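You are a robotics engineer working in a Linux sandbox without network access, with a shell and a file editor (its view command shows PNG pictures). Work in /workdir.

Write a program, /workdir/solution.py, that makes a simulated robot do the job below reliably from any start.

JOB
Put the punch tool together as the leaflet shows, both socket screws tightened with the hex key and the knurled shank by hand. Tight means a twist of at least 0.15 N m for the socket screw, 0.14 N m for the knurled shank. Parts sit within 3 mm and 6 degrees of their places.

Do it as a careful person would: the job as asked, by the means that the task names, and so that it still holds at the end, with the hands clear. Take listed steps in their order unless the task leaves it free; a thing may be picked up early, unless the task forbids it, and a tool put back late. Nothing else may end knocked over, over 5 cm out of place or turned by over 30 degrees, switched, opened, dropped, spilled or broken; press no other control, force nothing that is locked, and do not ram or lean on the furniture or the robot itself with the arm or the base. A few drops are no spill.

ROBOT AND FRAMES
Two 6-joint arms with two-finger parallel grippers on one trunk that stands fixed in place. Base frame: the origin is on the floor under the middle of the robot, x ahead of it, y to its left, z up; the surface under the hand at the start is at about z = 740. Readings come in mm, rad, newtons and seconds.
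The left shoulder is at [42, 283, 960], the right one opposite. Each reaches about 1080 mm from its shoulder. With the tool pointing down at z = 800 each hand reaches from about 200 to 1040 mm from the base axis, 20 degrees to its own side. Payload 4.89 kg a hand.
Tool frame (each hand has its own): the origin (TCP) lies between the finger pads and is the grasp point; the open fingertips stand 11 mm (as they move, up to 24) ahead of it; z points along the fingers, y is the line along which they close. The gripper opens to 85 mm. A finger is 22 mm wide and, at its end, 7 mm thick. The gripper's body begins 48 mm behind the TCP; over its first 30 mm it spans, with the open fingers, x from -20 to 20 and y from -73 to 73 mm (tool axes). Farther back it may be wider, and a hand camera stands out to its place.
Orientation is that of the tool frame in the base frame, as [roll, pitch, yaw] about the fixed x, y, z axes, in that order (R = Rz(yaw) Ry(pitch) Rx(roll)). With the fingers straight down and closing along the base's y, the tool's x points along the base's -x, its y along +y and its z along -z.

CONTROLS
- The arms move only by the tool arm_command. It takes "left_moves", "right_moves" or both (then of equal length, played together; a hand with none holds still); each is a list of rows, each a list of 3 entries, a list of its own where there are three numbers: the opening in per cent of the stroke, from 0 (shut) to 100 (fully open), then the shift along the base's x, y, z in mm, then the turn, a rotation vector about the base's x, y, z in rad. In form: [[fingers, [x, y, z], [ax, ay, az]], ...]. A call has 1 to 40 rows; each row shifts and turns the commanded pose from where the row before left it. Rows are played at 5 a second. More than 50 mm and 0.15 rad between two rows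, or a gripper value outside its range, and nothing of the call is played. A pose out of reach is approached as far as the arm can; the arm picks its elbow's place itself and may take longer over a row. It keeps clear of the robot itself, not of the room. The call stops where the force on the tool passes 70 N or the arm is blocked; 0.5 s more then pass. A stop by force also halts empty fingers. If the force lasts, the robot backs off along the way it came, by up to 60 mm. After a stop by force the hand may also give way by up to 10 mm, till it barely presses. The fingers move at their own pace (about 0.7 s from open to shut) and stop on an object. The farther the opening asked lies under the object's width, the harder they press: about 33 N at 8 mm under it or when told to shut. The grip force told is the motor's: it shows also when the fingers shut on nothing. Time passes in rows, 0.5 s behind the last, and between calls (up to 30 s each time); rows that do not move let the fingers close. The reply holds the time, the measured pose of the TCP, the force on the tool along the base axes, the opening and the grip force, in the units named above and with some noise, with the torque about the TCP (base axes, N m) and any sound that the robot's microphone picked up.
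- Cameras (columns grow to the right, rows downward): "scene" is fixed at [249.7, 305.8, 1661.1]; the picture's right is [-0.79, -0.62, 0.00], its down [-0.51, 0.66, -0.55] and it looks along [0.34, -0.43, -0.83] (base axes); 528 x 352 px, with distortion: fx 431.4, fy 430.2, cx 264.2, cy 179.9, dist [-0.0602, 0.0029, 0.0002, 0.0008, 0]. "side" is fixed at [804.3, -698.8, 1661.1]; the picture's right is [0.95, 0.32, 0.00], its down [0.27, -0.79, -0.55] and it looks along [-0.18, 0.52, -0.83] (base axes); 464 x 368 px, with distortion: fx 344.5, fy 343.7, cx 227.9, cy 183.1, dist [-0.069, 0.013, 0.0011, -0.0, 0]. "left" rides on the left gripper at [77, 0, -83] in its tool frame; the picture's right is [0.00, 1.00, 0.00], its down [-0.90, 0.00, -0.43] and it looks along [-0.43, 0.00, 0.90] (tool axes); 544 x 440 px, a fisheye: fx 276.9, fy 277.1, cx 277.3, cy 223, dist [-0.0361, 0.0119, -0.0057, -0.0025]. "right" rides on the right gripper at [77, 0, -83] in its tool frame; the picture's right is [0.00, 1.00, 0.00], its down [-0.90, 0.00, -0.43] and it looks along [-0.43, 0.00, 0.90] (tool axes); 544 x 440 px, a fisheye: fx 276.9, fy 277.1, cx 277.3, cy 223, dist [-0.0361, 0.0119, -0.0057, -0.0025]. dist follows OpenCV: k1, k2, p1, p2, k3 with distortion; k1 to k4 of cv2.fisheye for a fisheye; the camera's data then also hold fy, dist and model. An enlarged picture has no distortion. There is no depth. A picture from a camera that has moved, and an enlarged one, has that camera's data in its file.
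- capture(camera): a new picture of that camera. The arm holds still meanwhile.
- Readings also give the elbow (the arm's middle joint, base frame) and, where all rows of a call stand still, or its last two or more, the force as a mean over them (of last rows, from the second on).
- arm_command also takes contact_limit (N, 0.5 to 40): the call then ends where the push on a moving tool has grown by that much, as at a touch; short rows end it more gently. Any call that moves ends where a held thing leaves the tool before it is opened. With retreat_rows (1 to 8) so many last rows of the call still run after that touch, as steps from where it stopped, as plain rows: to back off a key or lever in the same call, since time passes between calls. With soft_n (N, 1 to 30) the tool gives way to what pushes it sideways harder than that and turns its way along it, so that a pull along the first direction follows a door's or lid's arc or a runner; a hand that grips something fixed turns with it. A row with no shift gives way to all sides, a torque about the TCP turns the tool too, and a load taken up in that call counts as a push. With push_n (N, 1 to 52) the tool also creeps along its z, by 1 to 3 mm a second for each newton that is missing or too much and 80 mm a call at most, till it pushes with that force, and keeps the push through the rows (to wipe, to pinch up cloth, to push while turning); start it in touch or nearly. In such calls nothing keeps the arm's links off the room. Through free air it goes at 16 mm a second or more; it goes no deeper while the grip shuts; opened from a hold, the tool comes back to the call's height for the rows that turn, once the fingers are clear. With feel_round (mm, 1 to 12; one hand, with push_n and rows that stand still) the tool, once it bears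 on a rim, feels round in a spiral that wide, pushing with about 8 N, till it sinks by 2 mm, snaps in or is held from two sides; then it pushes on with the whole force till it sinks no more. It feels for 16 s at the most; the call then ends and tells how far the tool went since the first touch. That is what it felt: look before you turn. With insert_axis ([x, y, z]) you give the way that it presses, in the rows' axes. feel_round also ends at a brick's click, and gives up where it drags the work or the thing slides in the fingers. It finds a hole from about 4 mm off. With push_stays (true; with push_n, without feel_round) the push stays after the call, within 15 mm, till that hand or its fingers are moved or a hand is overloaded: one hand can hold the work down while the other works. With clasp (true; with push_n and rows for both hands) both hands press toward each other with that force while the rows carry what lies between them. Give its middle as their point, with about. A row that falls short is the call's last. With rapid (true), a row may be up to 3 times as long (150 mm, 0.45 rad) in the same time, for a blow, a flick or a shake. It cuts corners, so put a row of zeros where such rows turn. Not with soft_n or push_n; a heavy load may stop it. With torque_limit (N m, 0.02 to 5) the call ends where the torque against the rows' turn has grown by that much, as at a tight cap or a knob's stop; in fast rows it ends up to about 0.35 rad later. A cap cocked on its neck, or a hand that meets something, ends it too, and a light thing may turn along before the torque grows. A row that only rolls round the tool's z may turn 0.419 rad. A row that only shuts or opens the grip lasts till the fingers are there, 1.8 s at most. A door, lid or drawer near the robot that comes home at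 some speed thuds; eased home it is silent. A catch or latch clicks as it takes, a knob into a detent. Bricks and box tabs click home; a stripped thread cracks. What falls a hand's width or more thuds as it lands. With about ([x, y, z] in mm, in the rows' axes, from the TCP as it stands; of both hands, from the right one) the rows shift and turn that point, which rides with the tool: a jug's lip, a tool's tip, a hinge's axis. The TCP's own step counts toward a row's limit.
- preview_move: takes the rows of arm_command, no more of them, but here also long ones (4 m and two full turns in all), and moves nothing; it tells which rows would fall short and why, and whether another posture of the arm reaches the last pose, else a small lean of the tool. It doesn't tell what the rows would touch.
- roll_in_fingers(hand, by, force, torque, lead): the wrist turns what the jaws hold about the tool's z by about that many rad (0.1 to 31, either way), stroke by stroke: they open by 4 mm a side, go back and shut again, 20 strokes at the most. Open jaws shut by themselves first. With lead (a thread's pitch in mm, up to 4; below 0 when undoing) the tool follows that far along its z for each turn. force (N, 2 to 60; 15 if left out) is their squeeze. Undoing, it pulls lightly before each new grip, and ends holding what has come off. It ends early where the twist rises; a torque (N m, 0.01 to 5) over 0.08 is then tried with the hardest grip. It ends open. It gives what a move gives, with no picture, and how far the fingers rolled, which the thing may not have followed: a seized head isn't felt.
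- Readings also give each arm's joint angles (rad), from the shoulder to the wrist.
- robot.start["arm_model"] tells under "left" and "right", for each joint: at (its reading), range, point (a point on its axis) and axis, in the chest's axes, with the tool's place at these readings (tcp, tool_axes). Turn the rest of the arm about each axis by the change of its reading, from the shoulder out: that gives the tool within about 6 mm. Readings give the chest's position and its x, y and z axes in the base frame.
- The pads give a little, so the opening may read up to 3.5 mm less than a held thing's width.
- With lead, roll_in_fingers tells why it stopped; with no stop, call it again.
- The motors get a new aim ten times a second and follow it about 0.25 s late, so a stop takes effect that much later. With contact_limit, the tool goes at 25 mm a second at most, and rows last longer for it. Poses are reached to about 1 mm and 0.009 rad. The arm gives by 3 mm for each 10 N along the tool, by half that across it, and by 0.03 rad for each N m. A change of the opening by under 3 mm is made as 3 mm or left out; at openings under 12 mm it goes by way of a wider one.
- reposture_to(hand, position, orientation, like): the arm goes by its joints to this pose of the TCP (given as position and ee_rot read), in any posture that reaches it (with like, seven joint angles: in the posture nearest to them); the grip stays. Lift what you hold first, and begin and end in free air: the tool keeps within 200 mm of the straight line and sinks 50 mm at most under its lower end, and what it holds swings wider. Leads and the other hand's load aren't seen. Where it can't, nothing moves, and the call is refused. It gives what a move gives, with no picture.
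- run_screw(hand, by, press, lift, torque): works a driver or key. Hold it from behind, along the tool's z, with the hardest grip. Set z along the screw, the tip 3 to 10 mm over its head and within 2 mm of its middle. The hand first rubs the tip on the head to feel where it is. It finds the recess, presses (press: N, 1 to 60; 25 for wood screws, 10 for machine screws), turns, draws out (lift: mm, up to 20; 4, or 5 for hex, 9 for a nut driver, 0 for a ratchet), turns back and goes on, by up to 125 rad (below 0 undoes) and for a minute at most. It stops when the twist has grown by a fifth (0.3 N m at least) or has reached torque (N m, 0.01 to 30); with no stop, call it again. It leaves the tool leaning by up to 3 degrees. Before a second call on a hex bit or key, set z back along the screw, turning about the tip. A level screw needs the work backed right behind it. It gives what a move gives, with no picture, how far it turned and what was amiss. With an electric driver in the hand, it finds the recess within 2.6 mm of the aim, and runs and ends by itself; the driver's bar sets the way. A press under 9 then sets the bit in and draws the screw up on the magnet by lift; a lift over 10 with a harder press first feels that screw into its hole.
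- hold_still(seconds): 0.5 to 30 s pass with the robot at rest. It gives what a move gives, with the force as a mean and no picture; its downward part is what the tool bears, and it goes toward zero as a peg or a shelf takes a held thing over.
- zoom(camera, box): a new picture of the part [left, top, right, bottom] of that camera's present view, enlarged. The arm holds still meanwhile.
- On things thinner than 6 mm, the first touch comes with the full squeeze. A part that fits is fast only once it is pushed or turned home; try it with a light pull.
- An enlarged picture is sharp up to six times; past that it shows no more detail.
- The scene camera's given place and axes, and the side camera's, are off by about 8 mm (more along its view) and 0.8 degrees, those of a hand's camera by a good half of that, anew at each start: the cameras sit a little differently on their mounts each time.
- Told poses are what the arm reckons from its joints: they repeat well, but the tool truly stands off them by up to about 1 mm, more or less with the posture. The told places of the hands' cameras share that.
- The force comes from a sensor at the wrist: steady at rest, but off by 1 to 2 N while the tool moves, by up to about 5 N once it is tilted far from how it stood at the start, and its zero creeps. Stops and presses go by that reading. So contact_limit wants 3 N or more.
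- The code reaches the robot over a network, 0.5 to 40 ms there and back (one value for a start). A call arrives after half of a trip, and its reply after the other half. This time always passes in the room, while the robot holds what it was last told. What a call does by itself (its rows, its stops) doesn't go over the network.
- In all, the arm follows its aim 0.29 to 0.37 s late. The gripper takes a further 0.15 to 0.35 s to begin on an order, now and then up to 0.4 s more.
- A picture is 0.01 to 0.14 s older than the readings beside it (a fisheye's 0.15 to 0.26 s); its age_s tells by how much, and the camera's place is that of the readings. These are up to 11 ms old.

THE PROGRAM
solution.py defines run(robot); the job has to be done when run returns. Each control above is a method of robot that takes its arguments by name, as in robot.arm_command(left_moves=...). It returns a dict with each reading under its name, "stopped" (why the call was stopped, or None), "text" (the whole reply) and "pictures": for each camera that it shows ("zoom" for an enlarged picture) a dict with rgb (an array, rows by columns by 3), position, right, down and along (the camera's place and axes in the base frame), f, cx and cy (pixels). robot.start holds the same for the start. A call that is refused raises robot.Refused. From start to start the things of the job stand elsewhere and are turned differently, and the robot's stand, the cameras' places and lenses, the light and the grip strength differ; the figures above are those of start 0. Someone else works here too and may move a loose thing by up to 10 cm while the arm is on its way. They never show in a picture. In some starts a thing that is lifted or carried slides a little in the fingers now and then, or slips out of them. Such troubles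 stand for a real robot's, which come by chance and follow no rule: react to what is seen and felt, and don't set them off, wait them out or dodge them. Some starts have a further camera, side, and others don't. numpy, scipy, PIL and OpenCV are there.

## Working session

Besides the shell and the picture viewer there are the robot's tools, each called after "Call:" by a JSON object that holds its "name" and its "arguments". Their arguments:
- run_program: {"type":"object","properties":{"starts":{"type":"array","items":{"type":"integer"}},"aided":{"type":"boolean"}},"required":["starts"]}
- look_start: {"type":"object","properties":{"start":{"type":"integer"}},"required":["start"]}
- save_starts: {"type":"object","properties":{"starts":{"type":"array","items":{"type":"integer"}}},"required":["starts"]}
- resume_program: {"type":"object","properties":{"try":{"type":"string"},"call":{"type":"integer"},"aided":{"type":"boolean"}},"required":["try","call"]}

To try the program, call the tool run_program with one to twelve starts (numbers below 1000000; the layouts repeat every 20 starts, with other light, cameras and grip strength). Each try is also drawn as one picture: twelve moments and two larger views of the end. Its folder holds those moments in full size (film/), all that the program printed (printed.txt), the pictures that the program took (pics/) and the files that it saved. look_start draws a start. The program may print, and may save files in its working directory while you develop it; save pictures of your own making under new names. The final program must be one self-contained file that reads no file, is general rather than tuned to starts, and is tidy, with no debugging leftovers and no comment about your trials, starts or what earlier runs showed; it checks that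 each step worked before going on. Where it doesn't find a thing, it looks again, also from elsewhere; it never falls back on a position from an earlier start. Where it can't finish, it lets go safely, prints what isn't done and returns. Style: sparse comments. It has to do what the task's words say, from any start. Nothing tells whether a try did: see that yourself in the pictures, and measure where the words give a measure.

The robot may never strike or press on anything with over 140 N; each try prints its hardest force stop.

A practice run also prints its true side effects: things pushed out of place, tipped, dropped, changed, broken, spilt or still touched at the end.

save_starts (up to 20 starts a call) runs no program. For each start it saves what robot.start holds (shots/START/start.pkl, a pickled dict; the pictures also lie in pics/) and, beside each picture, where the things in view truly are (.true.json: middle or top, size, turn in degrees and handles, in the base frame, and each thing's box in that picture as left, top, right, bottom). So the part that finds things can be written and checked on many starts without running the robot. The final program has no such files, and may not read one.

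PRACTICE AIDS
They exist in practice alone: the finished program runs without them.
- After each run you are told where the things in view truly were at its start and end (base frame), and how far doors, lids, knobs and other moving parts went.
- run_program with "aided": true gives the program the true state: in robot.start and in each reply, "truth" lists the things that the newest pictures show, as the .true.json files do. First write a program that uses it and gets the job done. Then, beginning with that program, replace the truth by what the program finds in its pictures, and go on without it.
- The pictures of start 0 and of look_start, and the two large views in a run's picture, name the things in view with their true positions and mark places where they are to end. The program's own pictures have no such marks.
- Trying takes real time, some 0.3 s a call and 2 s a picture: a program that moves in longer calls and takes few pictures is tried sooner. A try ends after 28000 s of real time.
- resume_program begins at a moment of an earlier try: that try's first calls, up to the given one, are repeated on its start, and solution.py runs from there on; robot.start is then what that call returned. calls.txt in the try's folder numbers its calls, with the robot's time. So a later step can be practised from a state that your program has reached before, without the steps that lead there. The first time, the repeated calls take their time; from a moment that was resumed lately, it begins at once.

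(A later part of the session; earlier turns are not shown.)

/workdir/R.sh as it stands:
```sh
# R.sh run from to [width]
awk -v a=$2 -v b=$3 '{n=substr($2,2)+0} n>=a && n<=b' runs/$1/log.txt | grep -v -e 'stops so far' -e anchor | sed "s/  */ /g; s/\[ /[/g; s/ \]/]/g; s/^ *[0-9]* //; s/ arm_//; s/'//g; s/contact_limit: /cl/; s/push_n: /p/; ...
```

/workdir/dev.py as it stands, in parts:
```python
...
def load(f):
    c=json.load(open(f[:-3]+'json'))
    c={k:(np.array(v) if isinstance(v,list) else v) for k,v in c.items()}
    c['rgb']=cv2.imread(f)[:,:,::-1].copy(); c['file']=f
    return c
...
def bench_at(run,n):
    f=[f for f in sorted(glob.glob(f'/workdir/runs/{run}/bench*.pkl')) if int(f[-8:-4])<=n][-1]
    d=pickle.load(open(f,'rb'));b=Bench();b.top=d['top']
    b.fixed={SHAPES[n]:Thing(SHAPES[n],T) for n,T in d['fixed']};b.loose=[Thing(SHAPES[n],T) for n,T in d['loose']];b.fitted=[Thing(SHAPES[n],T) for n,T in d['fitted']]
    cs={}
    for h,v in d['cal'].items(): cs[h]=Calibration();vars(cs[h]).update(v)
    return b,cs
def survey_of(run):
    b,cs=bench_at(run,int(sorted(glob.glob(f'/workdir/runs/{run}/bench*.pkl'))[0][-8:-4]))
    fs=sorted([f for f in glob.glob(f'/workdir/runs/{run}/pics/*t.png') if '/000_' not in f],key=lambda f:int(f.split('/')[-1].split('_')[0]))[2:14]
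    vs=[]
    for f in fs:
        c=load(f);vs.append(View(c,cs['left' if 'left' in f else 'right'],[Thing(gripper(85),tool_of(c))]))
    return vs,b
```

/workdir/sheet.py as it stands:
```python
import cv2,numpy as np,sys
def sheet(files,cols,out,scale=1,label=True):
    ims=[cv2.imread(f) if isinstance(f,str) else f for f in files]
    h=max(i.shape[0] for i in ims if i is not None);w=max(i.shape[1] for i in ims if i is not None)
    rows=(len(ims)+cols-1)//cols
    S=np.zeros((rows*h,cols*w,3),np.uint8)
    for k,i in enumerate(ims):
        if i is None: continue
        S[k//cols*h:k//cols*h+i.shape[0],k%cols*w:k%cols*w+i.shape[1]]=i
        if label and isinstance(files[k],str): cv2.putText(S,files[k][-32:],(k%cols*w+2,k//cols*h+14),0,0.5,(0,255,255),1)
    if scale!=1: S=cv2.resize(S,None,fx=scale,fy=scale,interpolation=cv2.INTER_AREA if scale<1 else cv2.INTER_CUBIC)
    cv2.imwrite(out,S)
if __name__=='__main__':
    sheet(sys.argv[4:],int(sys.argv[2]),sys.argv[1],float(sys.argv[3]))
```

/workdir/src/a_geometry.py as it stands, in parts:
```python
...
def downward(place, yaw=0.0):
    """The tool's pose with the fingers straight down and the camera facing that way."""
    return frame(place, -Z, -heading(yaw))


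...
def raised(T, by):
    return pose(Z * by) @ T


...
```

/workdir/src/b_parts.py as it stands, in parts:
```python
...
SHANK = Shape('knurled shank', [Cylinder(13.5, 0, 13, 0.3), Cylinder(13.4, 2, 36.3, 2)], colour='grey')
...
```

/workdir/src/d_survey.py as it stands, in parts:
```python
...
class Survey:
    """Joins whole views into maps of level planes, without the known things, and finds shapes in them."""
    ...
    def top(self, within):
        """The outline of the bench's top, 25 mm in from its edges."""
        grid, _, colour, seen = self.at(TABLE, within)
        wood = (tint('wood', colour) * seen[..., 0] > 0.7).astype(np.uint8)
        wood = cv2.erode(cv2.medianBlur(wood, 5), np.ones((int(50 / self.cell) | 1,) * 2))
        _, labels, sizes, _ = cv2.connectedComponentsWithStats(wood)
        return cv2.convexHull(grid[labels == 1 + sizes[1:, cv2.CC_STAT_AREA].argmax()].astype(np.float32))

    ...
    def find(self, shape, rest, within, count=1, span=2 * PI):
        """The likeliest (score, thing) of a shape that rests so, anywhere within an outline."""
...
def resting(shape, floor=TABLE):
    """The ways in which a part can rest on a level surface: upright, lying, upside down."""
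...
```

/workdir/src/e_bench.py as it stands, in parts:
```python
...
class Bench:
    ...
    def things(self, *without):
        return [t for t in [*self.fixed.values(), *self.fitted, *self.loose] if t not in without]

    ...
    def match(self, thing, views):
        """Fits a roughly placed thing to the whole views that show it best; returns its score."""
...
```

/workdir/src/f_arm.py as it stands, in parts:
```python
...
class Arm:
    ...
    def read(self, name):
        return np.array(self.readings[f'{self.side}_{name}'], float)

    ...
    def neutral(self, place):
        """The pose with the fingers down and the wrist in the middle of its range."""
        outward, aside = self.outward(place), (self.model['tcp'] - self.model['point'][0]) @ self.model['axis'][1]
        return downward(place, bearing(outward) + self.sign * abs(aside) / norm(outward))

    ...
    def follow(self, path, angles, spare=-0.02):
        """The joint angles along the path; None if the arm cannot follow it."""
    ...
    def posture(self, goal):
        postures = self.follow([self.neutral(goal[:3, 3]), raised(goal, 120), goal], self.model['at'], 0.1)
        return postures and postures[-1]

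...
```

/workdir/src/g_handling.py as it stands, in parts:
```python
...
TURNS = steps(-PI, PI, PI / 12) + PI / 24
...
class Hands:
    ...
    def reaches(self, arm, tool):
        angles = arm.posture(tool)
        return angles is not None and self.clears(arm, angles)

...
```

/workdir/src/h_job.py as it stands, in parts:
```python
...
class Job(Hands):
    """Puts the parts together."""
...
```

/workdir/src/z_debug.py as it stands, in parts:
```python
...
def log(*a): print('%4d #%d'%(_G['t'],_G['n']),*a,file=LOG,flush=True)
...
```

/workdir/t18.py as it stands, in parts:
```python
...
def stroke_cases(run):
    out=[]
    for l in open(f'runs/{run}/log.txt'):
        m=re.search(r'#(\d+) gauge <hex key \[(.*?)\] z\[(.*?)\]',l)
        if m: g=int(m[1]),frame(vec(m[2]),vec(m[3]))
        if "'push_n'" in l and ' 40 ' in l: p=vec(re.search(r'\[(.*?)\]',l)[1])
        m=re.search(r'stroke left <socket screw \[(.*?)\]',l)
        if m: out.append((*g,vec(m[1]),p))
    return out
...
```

View /workdir/runs/024_start109/film.png

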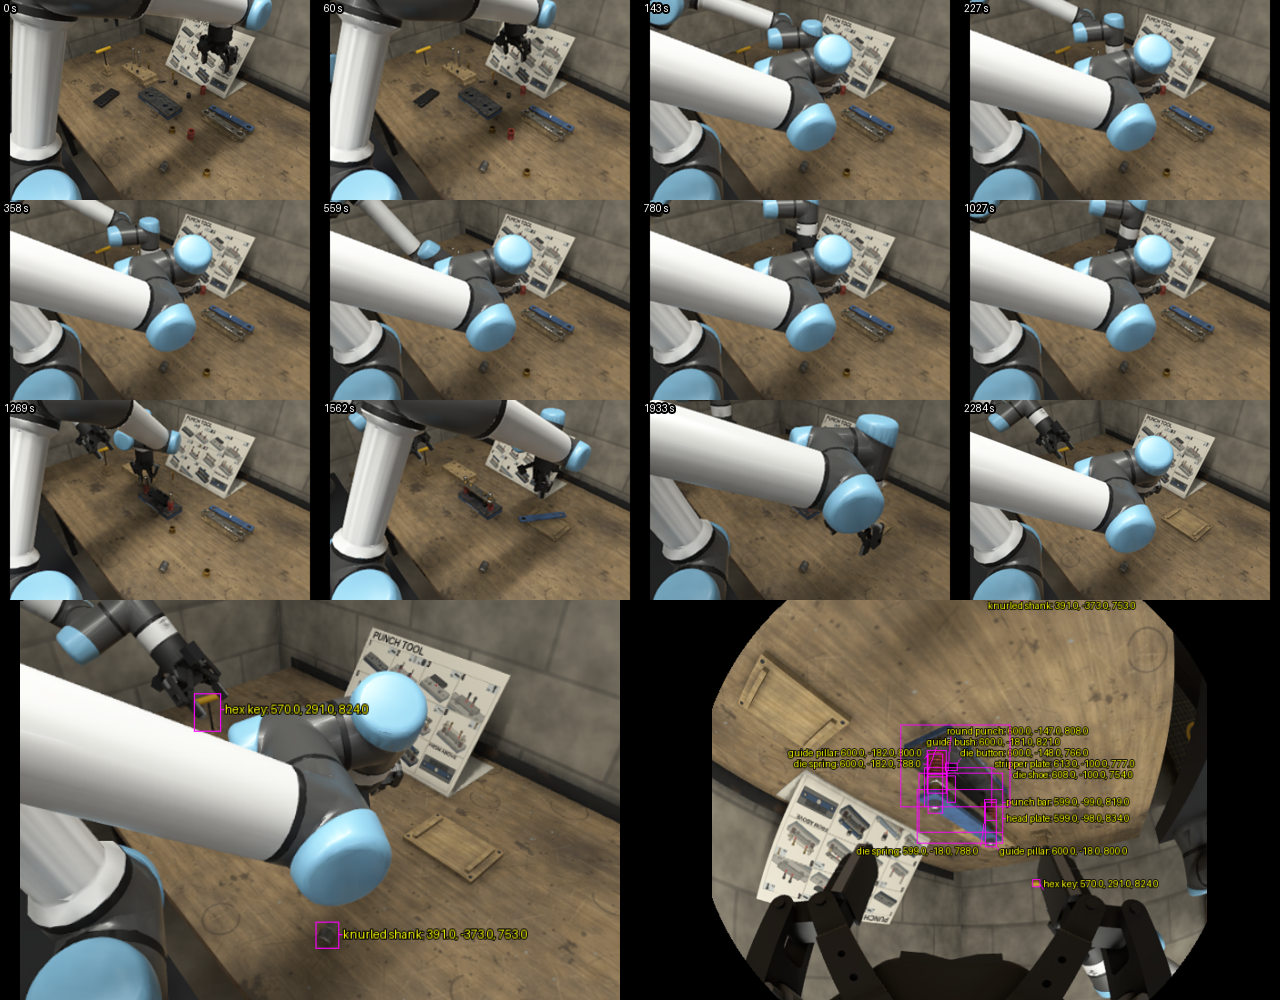

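```bash
cd /workdir && python3 sheet.py /tmp/a.png 1 1.0 runs/024_start109/o0736_exam_head_plate.jpg runs/024_start109/o0782_exam_head_plate.jpg; python3 sheet.py /tmp/b.png 1 0.8 runs/024_start104/o0604_exam_knurled_shank.jpg runs/024_start104/o0673_exam_knurled_shank.jpg; cat dev.py
```

```text
import json,glob,cv2,pickle,sys,time,numpy as np
from sheet import sheet
np.set_printoptions(precision=2,suppress=True,linewidth=170)
for _f in sorted(glob.glob('/workdir/src/[a-y]_*.py')): exec(compile(open(_f).read(),_f,'exec'))
def load(f):
    c=json.load(open(f[:-3]+'json'))
    c={k:(np.array(v) if isinstance(v,list) else v) for k,v in c.items()}
    c['rgb']=cv2.imread(f)[:,:,::-1].copy(); c['file']=f
    return c
def truth(s):
    seen={}
    for f in glob.glob(f'/workdir/shots/{s%20}/pics/*.true.json'):
        for t in json.load(open(f))['things']:
            t.pop('box',None); seen[(t['name'],tuple(t['centre']))]=t
    return [seen[k] for k in sorted(seen)]
def overlay(v,items,crop=True,size=400,gamma=0.75):
    us=[v.trace(s,T,())[1] for s,T in items];U=np.vstack(us)
    if crop and len(U):
        c=(U.max(0)+U.min(0))/2;w=(U.max(0)-U.min(0)).max()*1.2+20
    else: c=np.array(v.rgb.shape[1::-1])/2;w=v.rgb.shape[1]
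    k=size/w;M=np.array([[k,0,size/2-k*c[0]],[0,k,size/2-k*c[1]]])
    im=cv2.warpAffine((255*(v.rgb[:,:,::-1]/255.)**gamma).astype(np.uint8),M,(size,size),flags=cv2.INTER_CUBIC)
    for u in U@M[:,:2].T+M[:,2]:
        i,j=np.round(u).astype(int)
        if 0<=i<size and 0<=j<size: im[j,i]=(0,255,0)
    return im
def show(T): return '%s z%s x%s'%(T[:3,3].round(2),np.array2string(T[:3,2],precision=3),np.array2string(T[:3,0],precision=3))
def raw_score(s,T,vs):
    a=b=0
    for v in vs:
        l,u,n,w=v.trace(s,T,())
        a+=w@(sample(v.field(1),u)*doubled(n)).sum(-1);b+=w.sum()
    return a/b
def dims(make,d0,T,vs,spread,reach=4,rng=(2,.8,.4)):
    d=np.array(d0,float)
    T,s=refine(make(*d),T,vs,spread,reach)
    for r in rng:
        for i in range(len(d)):
            c=[d+np.eye(len(d))[i]*e for e in np.linspace(-r,r,17) if d[i]+e>0.01 or d0[i]<=0]
            d=max(c,key=lambda e:raw_score(make(*e),T,vs))
        T,s=refine(make(*d),T,vs,spread,r)
    print(make(*d).name,d,show(T),round(s,2))
    return make(*d),T
def tool_of(c):
    T=pose(c['position']);T[:3,:3]=np.c_[c['right'],c['down'],c['along']]
    return T@inv(frame((76.5,0,-83),(-.43,0,.903),Y))
def cal(m):
    c=Calibration();c.mount=m;return c
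def survey_views(s):
    d=f'/workdir/runs/007_start{s}';dw=[t['centre'] for t in truth(s) if t['name']=='dowel pin']
    B=np.array([dw[0][0]-57,min(v[1] for v in dw)-290,740.])
    fs=sorted(glob.glob(d+'/pics/*zoom.png'));M={}
    for k,h in ((0,'right'),(4,'left')):
        m=np.zeros(6);T,_=refine(BASE,pose(B),[View(load(f),cal(m)) for f in fs[k:k+4]],[8,8,5,.002,.002,.03],6,mount=m);M[h]=cal(m);M[h].bias=B-T[:3,3];T0=pose(B)
    vs=[]
    for f in [f for f in sorted(glob.glob(d+'/pics/*.png')) if '000_' not in f][:12]:
        c=load(f);vs.append(View(c,M['left' if 'left' in f else 'right'],[(gripper(85),tool_of(c))]))
    for c in M.values(): c.wood=wood_in([v for v in vs if v.calibration is c])
    return vs,T0
SHAPES={v.name:v for v in list(globals().values()) if isinstance(v,Shape)}
def bench_of(s):
    f,l,top=pickle.load(open(s if isinstance(s,str) else f'/tmp/bench{s}.pkl','rb'));b=Bench();b.top=top
    b.fixed={SHAPES[n]:Thing(SHAPES[n],T) for n,T in f};b.loose=[Thing(SHAPES[n],T) for n,T in l];return b
def pic_of(run,n):
    """file of the picture taken by call n"""
    calls=[l.split() for l in open(f'/workdir/runs/{run}/calls.txt')]
    k=[int(c[0]) for c in calls if c[-1] in ('zoom','capture')].index(n)
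    fs=sorted([f for f in glob.glob(f'/workdir/runs/{run}/pics/*.png') if '/000_' not in f],key=lambda f:int(f.split('/')[-1].split('_')[0]))
    return fs[k]
def bench_at(run,n):
    f=[f for f in sorted(glob.glob(f'/workdir/runs/{run}/bench*.pkl')) if int(f[-8:-4])<=n][-1]
    d=pickle.load(open(f,'rb'));b=Bench();b.top=d['top']
    b.fixed={SHAPES[n]:Thing(SHAPES[n],T) for n,T in d['fixed']};b.loose=[Thing(SHAPES[n],T) for n,T in d['loose']];b.fitted=[Thing(SHAPES[n],T) for n,T in d['fitted']]
    cs={}
    for h,v in d['cal'].items(): cs[h]=Calibration();vars(cs[h]).update(v)
    return b,cs
def survey_of(run):
    b,cs=bench_at(run,int(sorted(glob.glob(f'/workdir/runs/{run}/bench*.pkl'))[0][-8:-4]))
    fs=sorted([f for f in glob.glob(f'/workdir/runs/{run}/pics/*t.png') if '/000_' not in f],key=lambda f:int(f.split('/')[-1].split('_')[0]))[2:14]
    vs=[]
    for f in fs:
        c=load(f);vs.append(View(c,cs['left' if 'left' in f else 'right'],[Thing(gripper(85),tool_of(c))]))
    return vs,b
```

View /tmp/a.png

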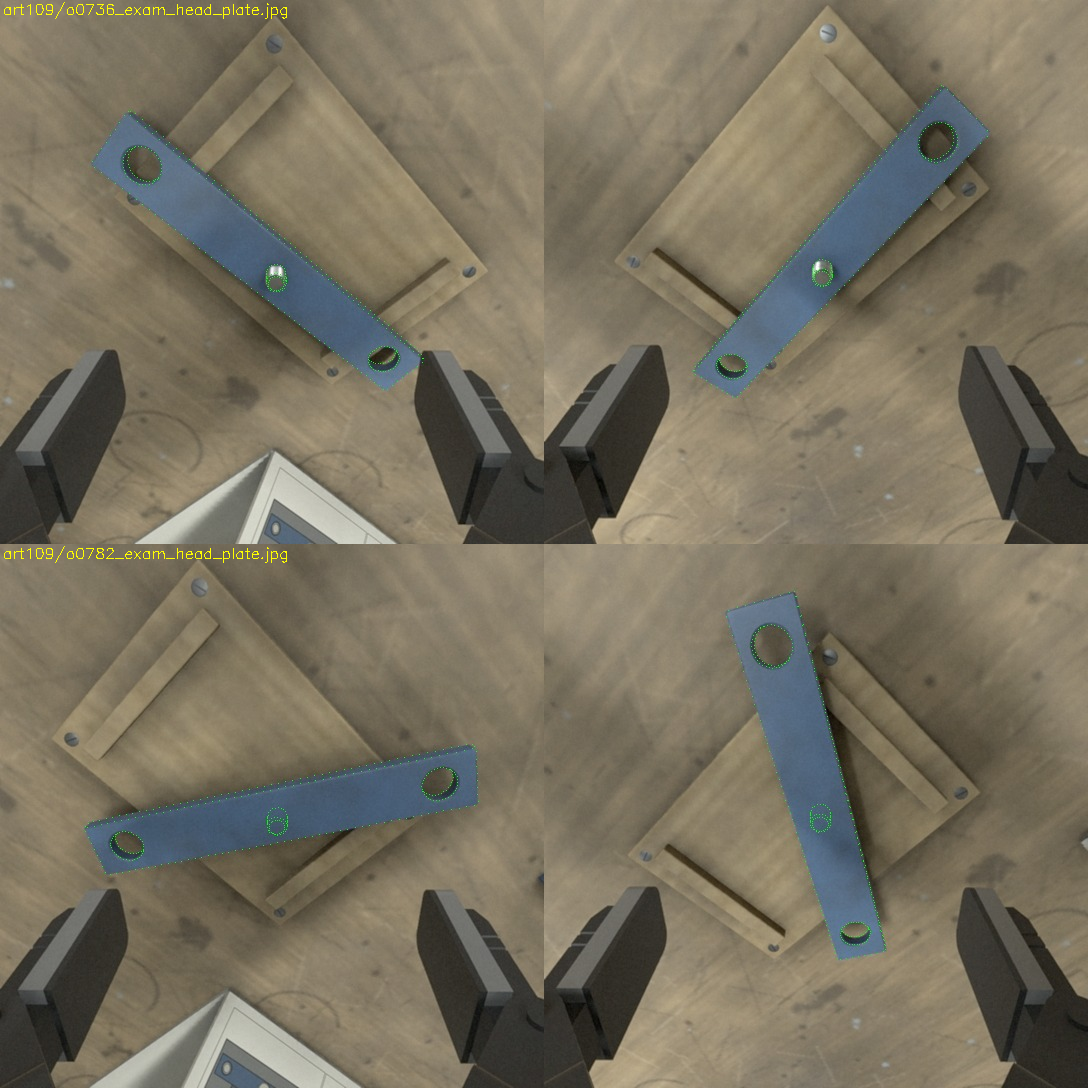

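View /tmp/b.png

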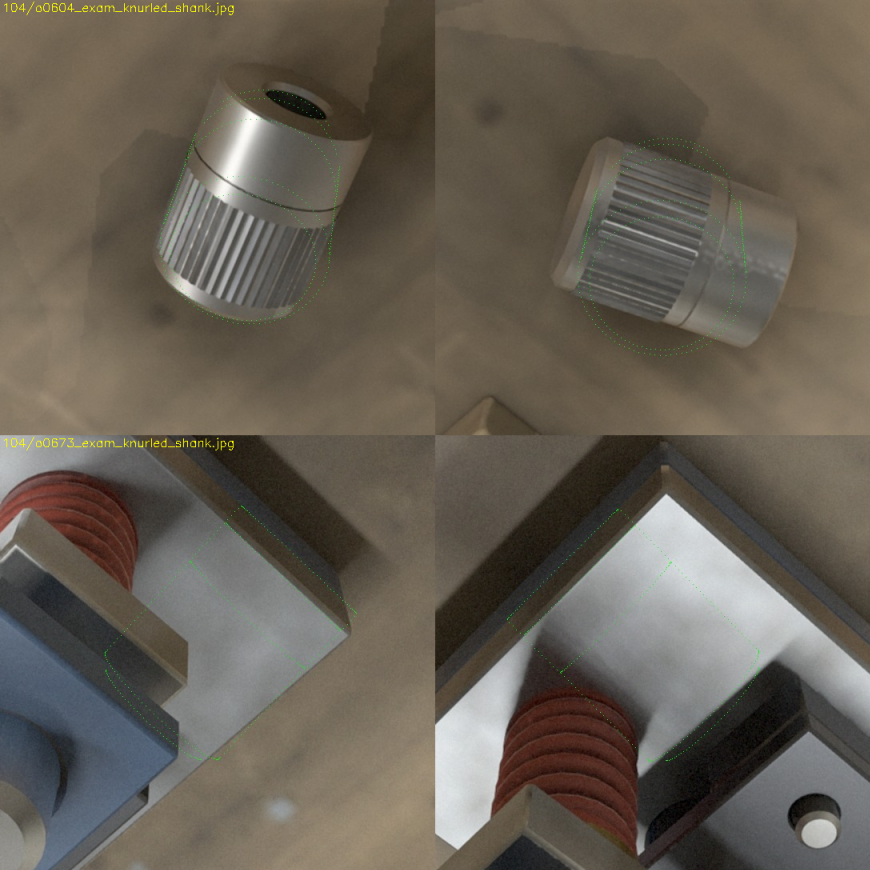

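```bash
cd /workdir && grep -n "#503" runs/024_start118/log.txt | cut -c1-420; sh R.sh 024_start118 492 504 170; cat > /tmp/c.py <<'E'
exec(open('/workdir/dev.py').read())
class R:
    start=pickle.load(open('/workdir/shots/18/start.pkl','rb'));Refused=Exception
j=Job(R());j.bench,_=bench_at('024_start118',520)
a=j.arms[1]
print(a.model['range'],a.model['at'])
for turn in TURNS[::3]:
    T=downward((318,-359,788),turn)
    ps=a.follow([a.neutral(T[:3,3]),raised(T,120),T],a.model['at'],-0.3)
    print(round(turn,2),ps and ps[-1],a.posture(T) is not None,j.reaches(j.arms[0],T))
for y in range(-700,701,50):
    print('%5d'%y,' '.join(''.join(h.side[0] if any(j.reaches(h,downward((x,y,775),t)) for t in (0,)) else '.' for h in j.arms) for x in range(220,1021,40)))
print(j.bench.top.reshape(-1,2).min(0),j.bench.top.reshape(-1,2).max(0))
E
python3 /tmp/c.py
```

```text
710:1039 #503     . r arm_ 19 {'push_n': 7} [ 316.3 -359.9  805.1] F [3.1 1.5 8.1] Tz 0.01 op 0.0 q-0.3 
711:1039 #503     TEXT right hand out of reach, approached as far as the arm can: row 10 (row 10: the arm would meet the robot's body; short by 0.0 mm and 0.0 rad)
#492 . r 4 [547.4 -232.6 846.7] F [0.9 -0.2 -0.4] Tz 0.01 op 33.5 q-0.4 
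#492 insert right [548. -232. 768.] z[0. 0. 1.] 87 = -0.06
#492 fit = None
#492 >fit <die spring [548.5 -68. 768.] z[0. 0. 1.]> 87
#493 . r 1 [547.4 -232.6 890.3] F [0. -0.2 -0.4] Tz 0.00 op 33.5 q-0.4 
#494 . r 1 [547.4 -232.6 890.4] F [0.1 0.2 0.] Tz 0.00 op 85.2 q-0.4 
#495 . r 12 [306.7 -370.4 861.3] F [0.3 0.3 -0.4] Tz 0.01 op 85.2 q-1.2 
#497 . r 18 [306.7 -348.4 861.3] F [0.4 0.2 -0.1] Tz 0.01 op 85.2 q0.5 
#498 search die spring 2 d [1.5 0. 0.4] a 0.016 s 0.74
#498 examine <die spring [318.4 -359.2 740.1] z[0. 0.002 1.]> 0.74
#498 plan_grasp right <die spring [318.4 -359.2 740.1] z[0. 0.002 1.]> = None
#498 >drag right <die spring [318.4 -359.2 740.1] z[0. 0.002 1.]>
#499 . r 1 [306.3 -348.4 891.] F [0.7 0.2 -0.5] Tz 0.00 op 85.2 q0.5 
#500 . r 1 [306.7 -348.6 891.5] F [0.3 0.2 0.1] Tz 0.00 op 0.0 q0.5 
#501 . r 14 [321.4 -358.1 819.8] F [0.3 -0.4 0.] Tz 0.02 op 0.0 q-0.3 
#502 . r 5 {cl4} [321.5 -357.9 805.3] F [-0.1 0.4 0.6] Tz 0.00 op 0.0 q-0.3 st 5 : the force on the tool changed by as much as was asked; the commanded pose now l
#503 . r 19 {p7} [316.3 -359.9 805.1] F [3.1 1.5 8.1] Tz 0.01 op 0.0 q-0.3 
#503 TEXT right hand out of reach, approached as far as the arm can: row 10 (row 10: the arm would meet the robots body; short by 0.0 mm and 0.0 rad)
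#504 . r 5 [313.6 -360.1 842.7] F [0.4 -0.2 -0.2] Tz -0.02 op 0.0 q-0.3 
#504 drag = None
#504 >look_again 0
[[-2.97  2.97]
 [-1.66  1.95]
 [ 0.    0.  ]
 [ 0.03  2.86]
 [-1.15  4.76]
 [-2.97  2.97]
 [-3.05  3.05]] [-0.16  0.23  0.    1.55  1.78  1.57 -0.16]
-2.88 [-0.3  -0.1   0.    2.79  2.69  1.57  2.58] False True
-2.09 [-0.3  -0.1   0.    2.79  2.69  1.57  1.8 ] False True
-1.31 [-0.3  -0.1   0.    2.79  2.69  1.57  1.01] False True
-0.52 [-0.3  -0.1   0.    2.79  2.69  1.57  0.23] False True
0.26 [-0.3  -0.1   0.    2.79  2.69  1.57 -0.56] False True
1.05 [-0.3  -0.1   0.    2.79  2.69  1.57 -1.34] False True
1.83 [-0.3  -0.1   0.    2.79  2.69  1.57 -2.13] False True
2.62 [-0.3  -0.1   0.    2.79  2.69  1.57 -2.92] False True
 -700 .r .r .r .r .r .r .r .r .r .r .r .r .r .r .r .r .r .r .. .. ..
 -650 .. .r .r .r .r .r .r .r .r .r .r .r .r .r .r .r .r .r .. .. ..
 -600 .. .. .r .r .r .r .r .r .r .r .r .r .r .r .r .r .r .r .r .. ..
 -550 .. .. .. .r .r .r .r .r .r .r .r .r .r .r .r .r .r .r .r .. ..
 -500 .. .. .. .r .r .r .r .r .r .r .r .r .r .r .r .r .r .r .r .. ..
 -450 l. l. l. .r .r .r .r .r .r .r .r .r .r .r .r .r .r .r .r .. ..
 -400 l. l. l. l. lr lr .r .r .r .r .r .r .r .r .r .r .r .. .. .. ..
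 -350 l. l. l. lr lr lr lr lr .r .r .r .r .r .r .r .r .. .. .. .. ..
 -300 l. l. l. lr lr lr lr lr lr lr .r .r .r .r .r .r .. .. .. .. ..
 -250 l. l. lr lr lr lr lr lr lr lr lr lr .r .r .r .r .. .. .. .. ..
 -200 l. lr lr lr lr lr lr lr lr lr lr lr lr .r .r .r .. .. .. .. ..
 -150 lr lr lr lr lr lr lr lr lr lr lr lr lr lr .r .r .. .. .. .. ..
 -100 lr lr lr lr lr lr lr lr lr lr lr lr lr lr lr .r .. .. .. .. ..
  -50 lr lr lr lr lr lr lr lr lr lr lr lr lr lr lr lr .. .. .. .. ..
    0 lr lr lr lr lr lr lr lr lr lr lr lr lr lr lr lr .. .. .. .. ..
   50 lr lr lr lr lr lr lr lr lr lr lr lr lr lr lr lr .. .. .. .. ..
  100 lr lr lr lr lr lr lr lr lr lr lr lr lr lr lr l. .. .. .. .. ..
  150 lr lr lr lr lr lr lr lr lr lr lr lr lr lr l. l. l. l. .. .. ..
  200 .r lr lr lr lr lr lr lr lr lr lr lr lr l. l. l. l. l. .. .. ..
  250 .r .r lr lr lr lr lr lr lr lr lr lr l. l. l. l. l. l. l. .. ..
  300 .r .r .r lr lr lr lr lr lr lr l. l. l. l. l. l. l. l. l. .. ..
  350 .r .r .r lr lr lr lr lr l. l. l. l. l. l. l. l. l. l. l. .. ..
  400 .r .r .r .r lr lr l. l. l. l. l. l. l. .. .. .. .. .. .. .. ..
  450 .r .r .. l. l. .. .. .. .. .. .. .. .. .. .. .. .. .. .. .. ..
  500 .. .. .. .. .. .. .. .. .. .. .. .. .. .. .. .. .. .. .. .. ..
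  550 .. .. .. .. .. .. .. .. .. .. .. .. .. .. .. .. .. .. .. .. ..
  600 .. .. .. .. .. .. .. .. .. .. .. .. .. .. .. .. .. .. .. .. ..
  650 .. .. .. .. .. .. .. .. .. .. .. .. .. .. .. .. .. .. .. .. ..
  700 .. .. .. .. .. .. .. .. .. .. .. .. .. .. .. .. .. .. .. .. ..
[ 231. -830.] [1002.  526.]
```

```bash
cd /workdir && sh R.sh 024_start119 712 925 200 | grep -v ' \. ' | head -50; cat src/a_geometry.py | sed -n 1,240p | grep -n "class Thing" -A60
```

```text
#714 press right <head plate [600.6 -50.9 833.] z[0. 0. 1.]> 1.83 = 0.26
#714 fit = None
#714 >fit <knurled shank [600.6 -50.9 845.] z[0. 0. 1.]> 7
#719 search knurled shank 2 d [2.6 3.6 -0.3] a 0.013 s 0.21
#719 search knurled shank 2 d [1. 6. -2.6] a 0.045 s 0.20
#719 examine <knurled shank [513.1 -348.3 738.2] z[-0.078 -0.031 0.997]> 0.20
#719 >look_again 0
#727 spotted missing [knurled shank]
#751 spotted missing [knurled shank]
#751 look_again = None
#751 >look_again 1
#783 spotted missing [knurled shank]
#783 look_again = None
#783 >look_again 2
#815 spotted missing [knurled shank, hex key]
#815 look_again = None
#815 >look_again 3
#847 spotted missing [knurled shank]
#847 look_again = None
#847 >look_again 4
#879 spotted missing [knurled shank]
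#879 look_again = None
#879 >look_again 5
#911 spotted <knurled shank [520.1 -361.8 752.] z[-0.53 0.848 0.018]> missing [hex key]
#911 look_again = None
#916 search knurled shank 2 d [-0.8 -0.4 3.6] a 0.073 s 0.34
#916 search knurled shank 2 d [1.2 -0.5 1.3] a 0.057 s 0.41
#916 examine <knurled shank [502. -331.5 754.] z[0.502 -0.864 0.029]> 0.41
#916 plan_grasp right <knurled shank [502. -331.5 754.] z[0.502 -0.864 0.029]> = ([518.5 -359.8 768.3] z[-0.35 0.603 -0.717], 27, 14)
#921 search knurled shank 1 d [0. 0.1 0.5] a 0.038 s 0.46
#923 pick right <knurled shank [502. -331.5 754.] z[0.502 -0.864 0.029]> [518.5 -359.8 768.3] z[-0.35 0.603 -0.717] 27 14 = True
205:class Thing:
206-    def __init__(self, shape, at):
207-        self.shape, self.at = shape, at
208-
209-    def __iter__(self):
210-        return iter((self.shape, self.at))
211-
212-    @property
213-    def middle(self):
214-        return apply(self.at, self.shape.middle)
215-
216-    @property
217-    def skin(self):
218-        return apply(self.at, self.shape.skin)
219-
220-    @property
221-    def axes(self):
222-        return self.at @ pose(self.shape.middle)
223-
224-    @property
225-    def lying(self):
226-        return abs(self.at[2, 2]) < 0.8
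227-
228-    @property
229-    def dots(self):
230-        return self.skin[::len(self.shape.skin) // 25 + 1]
231-
232-    def reversed(self):
233-        """The same thing the other way round."""
234-        return Thing(self.shape, self.at @ turned_about(self.shape.middle, PI * (X if self.shape.round else Z)))
235-
236-    def gap(self, points, most=30.0, hollow=False):
237-        """How near the points come to the thing."""
238-        local = apply(inv(self.at), points)
239-        local = local[(abs(local - self.shape.middle) < self.shape.size / 2 + max(most, 0)).all(1)]
240-        return self.shape.distance(local, hollow).min(initial=most) if len(local) else most
```

```bash
cd /workdir && sed -n 1,204p src/a_geometry.py | grep -v '^$' | sed -n 1,175p; python3 - <<'E'
import json
d=json.load(open('/workdir/shots/3/pics/000_scene.true.json'))
print(d.keys());print(d['things'][:2])
E
```

```text
"""Assembles the punch tool. Lengths are in mm, angles in rad, poses are 4 x 4 matrices."""
import functools
import itertools
import cv2
import numpy as np
from numpy.linalg import inv, norm
from scipy.optimize import least_squares
from scipy.spatial.transform import Rotation
PI = np.pi
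X, Y, Z = np.eye(3)
HANDS = ('left', 'right')
TABLE = 740.0
# ---------------------------------------------------------------- geometry
def pose(place=(0, 0, 0), turn=(0, 0, 0)):
    T = np.eye(4)
    T[:3, :3] = cv2.Rodrigues(np.array(turn, float))[0]
    T[:3, 3] = place
    return T
def apply(T, points):
    return np.asarray(points, float) @ T[:3, :3].T + T[:3, 3]
def unit(v):
    return v / (norm(v, axis=-1, keepdims=True) + 1e-12)
def frame(place, z, x=X):
    """The pose with this z axis whose x axis is nearest to x."""
    z = unit(np.asarray(z, float))
    y = np.cross(z, x)
    y = unit(y if norm(y) > 1e-6 else np.cross(z, np.roll(x, 1)))
    T = pose(place)
    T[:3, :3] = np.c_[np.cross(y, z), y, z]
    return T
def downward(place, yaw=0.0):
    """The tool's pose with the fingers straight down and the camera facing that way."""
    return frame(place, -Z, -heading(yaw))
def turn_between(A, B):
    return Rotation.from_matrix(B[:3, :3] @ A[:3, :3].T).as_rotvec()
def turned_about(point, turn):
    return pose(point, turn) @ pose(-np.asarray(point, float))
def heading(angle):
    return np.array([np.cos(angle), np.sin(angle), 0.0])
def bearing(v):
    return np.arctan2(v[1], v[0])
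def angle_between(a, b):
    return np.arctan2(norm(np.cross(a, b)), a @ b)
def steps(a, b, step):
    n = max(1, int(round(abs(b - a) / step)))
    return a + (b - a) * (np.arange(n) + 0.5) / n
def between(A, B, step, turn):
    """Poses on the straight way from A to B, without A."""
    shift, spin = B[:3, 3] - A[:3, 3], turn_between(A, B)
    shares = np.linspace(0, 1, int(max(norm(shift) / step, norm(spin) / turn)) + 2)[1:]
    return [pose(k * shift) @ turned_about(A[:3, 3], k * spin) @ A for k in shares]
def densely(path, step=25.0, turn=0.2):
    return [path[0]] + [T for A, B in zip(path, path[1:]) for T in between(A, B, step, turn)]
def raised(T, by):
    return pose(Z * by) @ T
def on_table(T):
    return pose((*T[:2, 3], TABLE), Z * bearing(T[:3, 0]))
def rectangle(low, high):
    return cv2.convexHull(np.float32(list(itertools.product(*zip(low[:2], high[:2])))))
def outside(*beyond):
    """The signed distance from a body, given how far a point lies beyond each of its faces."""
    return np.sqrt(sum(np.maximum(b, 0) ** 2 for b in beyond)) + np.minimum(functools.reduce(np.maximum, beyond), 0)
class Box:
    def __init__(self, low, high, at=None):
        self.half = (np.array(high, float) - low) / 2
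        self.at = (pose() if at is None else at) @ pose(low + self.half)
        self.back = inv(self.at)
    def distance(self, points):
        p = apply(self.back, points)
        return outside(*(abs(p[..., i]) - self.half[i] for i in range(3)))
    def edges(self, eye, step):
        points, tangents = [], []
        for i, a, b in itertools.product(range(3), (-1, 1), (-1, 1)):
            along = np.eye(3)[i]
            s = steps(-self.half[i], self.half[i], 2.5 * step)[:, None]
            points.append(np.roll([0, a, b], i) * self.half + s * along)
            tangents.append(0 * s + along)
        return apply(self.at, np.vstack(points)), np.vstack(tangents) @ self.at[:3, :3].T
class Cylinder:
    """Along z. A negative chamfer flares outward, as at the mouth of a hole."""
    def __init__(self, radius, low, high, chamfer=0.0, at=None):
        self.radius, self.low, self.high, self.chamfer = radius, low, high, chamfer
        self.half = np.array([radius, radius, (high - low) / 2])
        self.at = (pose() if at is None else at) @ pose(Z * (low + high) / 2)
        self.back = inv(self.at)
    def distance(self, points):
        p = apply(self.back, points)
        side = np.hypot(p[..., 0], p[..., 1]) - self.radius
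        end = abs(p[..., 2]) - self.half[2]
        if self.chamfer < 0:
            return np.maximum(np.minimum(side, (side - end + self.chamfer) * 0.707), end - 2)
        return np.maximum(outside(side, end), (side + end + self.chamfer) * 0.707)
    def edges(self, eye, step):
        r, h, c = self.radius, self.half[2], self.chamfer
        rings = [(r - c, h), (r, h - abs(c))] if abs(c) > 0.35 else [(r - c / 2, h - abs(c) / 2)]
        t = steps(0, 2 * PI, min(0.3, step / r))
        out, along = np.c_[np.cos(t), np.sin(t), 0 * t], np.c_[-np.sin(t), np.cos(t), 0 * t]
        points = [out * radius + Z * z * side for radius, z in rings for side in (-1, 1)]
        tangents = [along] * len(points)
        e = apply(self.back, eye)
        if c >= 0 and norm(e[:2]) > r:
            s = steps(c - h, h - c, step)[:, None]
            for side in (-1, 1):
                angle = np.arctan2(e[1], e[0]) + side * np.arccos(r / norm(e[:2]))
                points.append(r * heading(angle) + s * Z)
                tangents.append(0 * s + Z)
        return apply(self.at, np.vstack(points)), np.vstack(tangents) @ self.at[:3, :3].T
def hole(radius, low, high, x=0.0, y=0.0, chamfer=0.01):
    return Cylinder(radius, low, high, -chamfer, pose((x, y, 0)))
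class Shape:
    def __init__(self, name, solids, holes=(), colour=None, step=None):
        self.name, self.solids, self.holes, self.colour = name, solids, list(holes), colour
        signs = np.array(list(itertools.product((-1, 1), repeat=3)))
        corners = [apply(s.at, signs * s.half) for s in solids]
        self.low, self.high = np.min(corners, (0, 1)), np.max(corners, (0, 1))
        self.middle = (self.low + self.high) / 2
        self.size, self.bounds = self.high - self.low, Box(self.low, self.high)
        self.round = all(isinstance(s, Cylinder) and s.at[2, 2] == 1 for s in solids)
        self.step = step or float(np.clip(norm(self.size) / 60, 0.8, 1.5))
        self.depths = np.r_[np.geomspace(0.5, 12, 9), np.arange(17, min(140, norm(self.size)), 7)][:, None]
    def skin(self):
        return np.vstack(self.skins)
    def skins(self):
        """Points all over the surface of each solid."""
        found = []
        for solid in self.solids:
            step = np.clip(0.7 * solid.half.min() + 0.02 * solid.half.max(), 3, 7)
            p = np.array(list(itertools.product(*(np.linspace(-h, h, int(2 * h / step) + 2) for h in solid.half))))
            p = p[(abs(p) > solid.half - 1e-6).any(1)]
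            if isinstance(solid, Cylinder):
                p[:, :2] *= solid.radius / np.maximum(solid.radius, norm(p[:, :2], axis=1, keepdims=True))
            found.append(apply(solid.at, p))
        return found
    def distance(self, points, hollow=False):
        d = np.min([s.distance(points) for s in self.solids], 0)
        for h in self.holes if hollow else ():
            d = np.maximum(d, -h.distance(points))
        return d
    def outline(self, eye):
        """Points on the edges that show from the eye, with their tangents and weights."""
        found = [s.edges(eye, self.step) for s in self.solids + self.holes]
        points, tangents = (np.vstack(v) for v in zip(*found))
        sight = unit(eye - points)
        rays = points[:, None] + sight[:, None] * self.depths
        seen = self.distance(rays, hollow=True).min(1) > -0.03
        return points[seen], tangents[seen], norm(np.cross(sight, tangents), axis=1)[seen]
dict_keys(['time_s', 'things'])
[{'name': 'stripper plate', 'centre': [485.0, -54.0, 749.0], 'size': [124.0, 54.0, 19.0], 'yaw': 118.0, 'tilt': 0, 'foot_top_z': [740.0, 759.0], 'box': [206, 176, 254, 207]}, {'name': 'punch bar', 'centre': [702.0, -381.0, 766.0], 'size': [200.0, 30.0, 12.0], 'yaw': -87.0, 'tilt': 0, 'foot_top_z': [760.0, 772.0], 'box': [341, 207, 415, 266]}]
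```

```bash
cd /workdir && cat > t22.py <<'E'
exec(open('/workdir/dev.py').read())
import re
cv2.setNumThreads(1)
run=sys.argv[1]
vs,b=survey_of(run)
L=[l for l in open(f'runs/{run}/log.txt') if ' examine <knurled' in l]
if not L: sys.exit()
n=[float(x) for x in re.findall(r'-?\d+\.?\d*',L[0].split('shank')[1])]
mid=np.array(n[:3])+18*np.array(n[3:6])
b.loose=[t for t in b.loose if t.shape is not SHANK]
s=Survey(vs,2,b.things())
out=[]
for way in (0,1):
    f=s.find(SHANK,resting(SHANK)[way],b.top,4)
    out.append(' '.join('%s%.2f/%.2f'%('*' if norm((t.middle-mid)[:2])<25 else ' ',r,b.match(t,vs)) for r,t in f[:3]))
print(run,'lying' if abs(n[5])<.5 else 'stand',n[6],' | '.join(out))
E
nproc; ls -d runs/02[234]_start* | xargs -n1 basename | xargs -P 6 -n1 python3 t22.py 2>&1 | sort
```

```text
2
         ~~~~~~~~~^^^^^
    vs,b=survey_of(run)
  File "/workdir/t22.py", line 5, in <module>
  File "<string>", line 78, in survey_of
023_start80 lying 0.44 *0.91/0.26 *0.70/0.29 *0.46/0.18 | *0.92/0.39 *0.58/0.27 *0.51/0.26
023_start82 lying 0.44 *0.75/0.24 *0.54/0.20  0.51/0.20 | *0.84/0.39 *0.57/0.28 *0.52/0.27
023_start88 lying 0.45 *0.82/0.23  0.75/0.21  0.71/0.23 | *0.88/0.37  0.63/0.25  0.58/0.18
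023_start92 lying 0.49 *0.86/0.20  0.62/0.14 *0.52/0.23 | *0.85/0.37  0.55/0.32 *0.53/0.27
023_start93 lying 0.4 *0.89/0.20 *0.79/0.23  0.65/0.14 | *0.88/0.38 *0.49/0.28 *0.47/0.33
023_start94 lying 0.44 *0.83/0.25  0.47/0.12 *0.47/0.24 | *0.85/0.38 *0.55/0.30 *0.41/0.30
023_start96 lying 0.45 *0.76/0.28 *0.74/0.24  0.51/0.10 | *0.84/0.41 *0.64/0.41  0.55/0.32
024_start101 lying 0.47 *0.85/0.25  0.73/0.15 *0.64/0.24 | *0.86/0.37  0.60/0.40  0.57/0.30
024_start103 lying 0.46 *0.88/0.23 *0.58/0.23  0.58/0.13 | *0.87/0.38 *0.47/0.24  0.45/0.00
024_start104 stand 0.23 *0.93/0.23 *0.69/0.22  0.55/0.13 | *0.83/0.26 *0.66/0.25  0.63/0.14
024_start105 lying 0.52 *0.72/0.26 *0.68/0.28  0.67/0.18 | *0.95/0.40  0.52/0.38 *0.47/0.44
024_start107 lying 0.48 *0.78/0.22 *0.71/0.27  0.55/0.16 | *0.92/0.41 *0.60/0.24  0.57/0.34
024_start110 lying 0.45 *1.04/0.28  0.68/0.15 *0.66/0.24 | *0.90/0.39 *0.61/0.26  0.55/0.37
024_start111 lying 0.5 *0.96/0.25 *0.56/0.29  0.48/0.22 | *0.82/0.44 *0.66/0.28  0.53/0.21
024_start115 lying 0.45 *0.91/0.22  0.83/0.14  0.69/0.18 | *0.93/0.37  0.77/0.26  0.47/0.00
024_start117 lying 0.42 *0.79/0.22 *0.76/0.26  0.67/0.15 | *0.87/0.43  0.76/0.20  0.75/0.28
024_start119 stand 0.2  1.00/0.17 *0.93/0.23 *0.62/0.25 | *0.82/0.26  0.82/0.34  0.57/0.29
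IndexError: list index out of range
Traceback (most recent call last):
```

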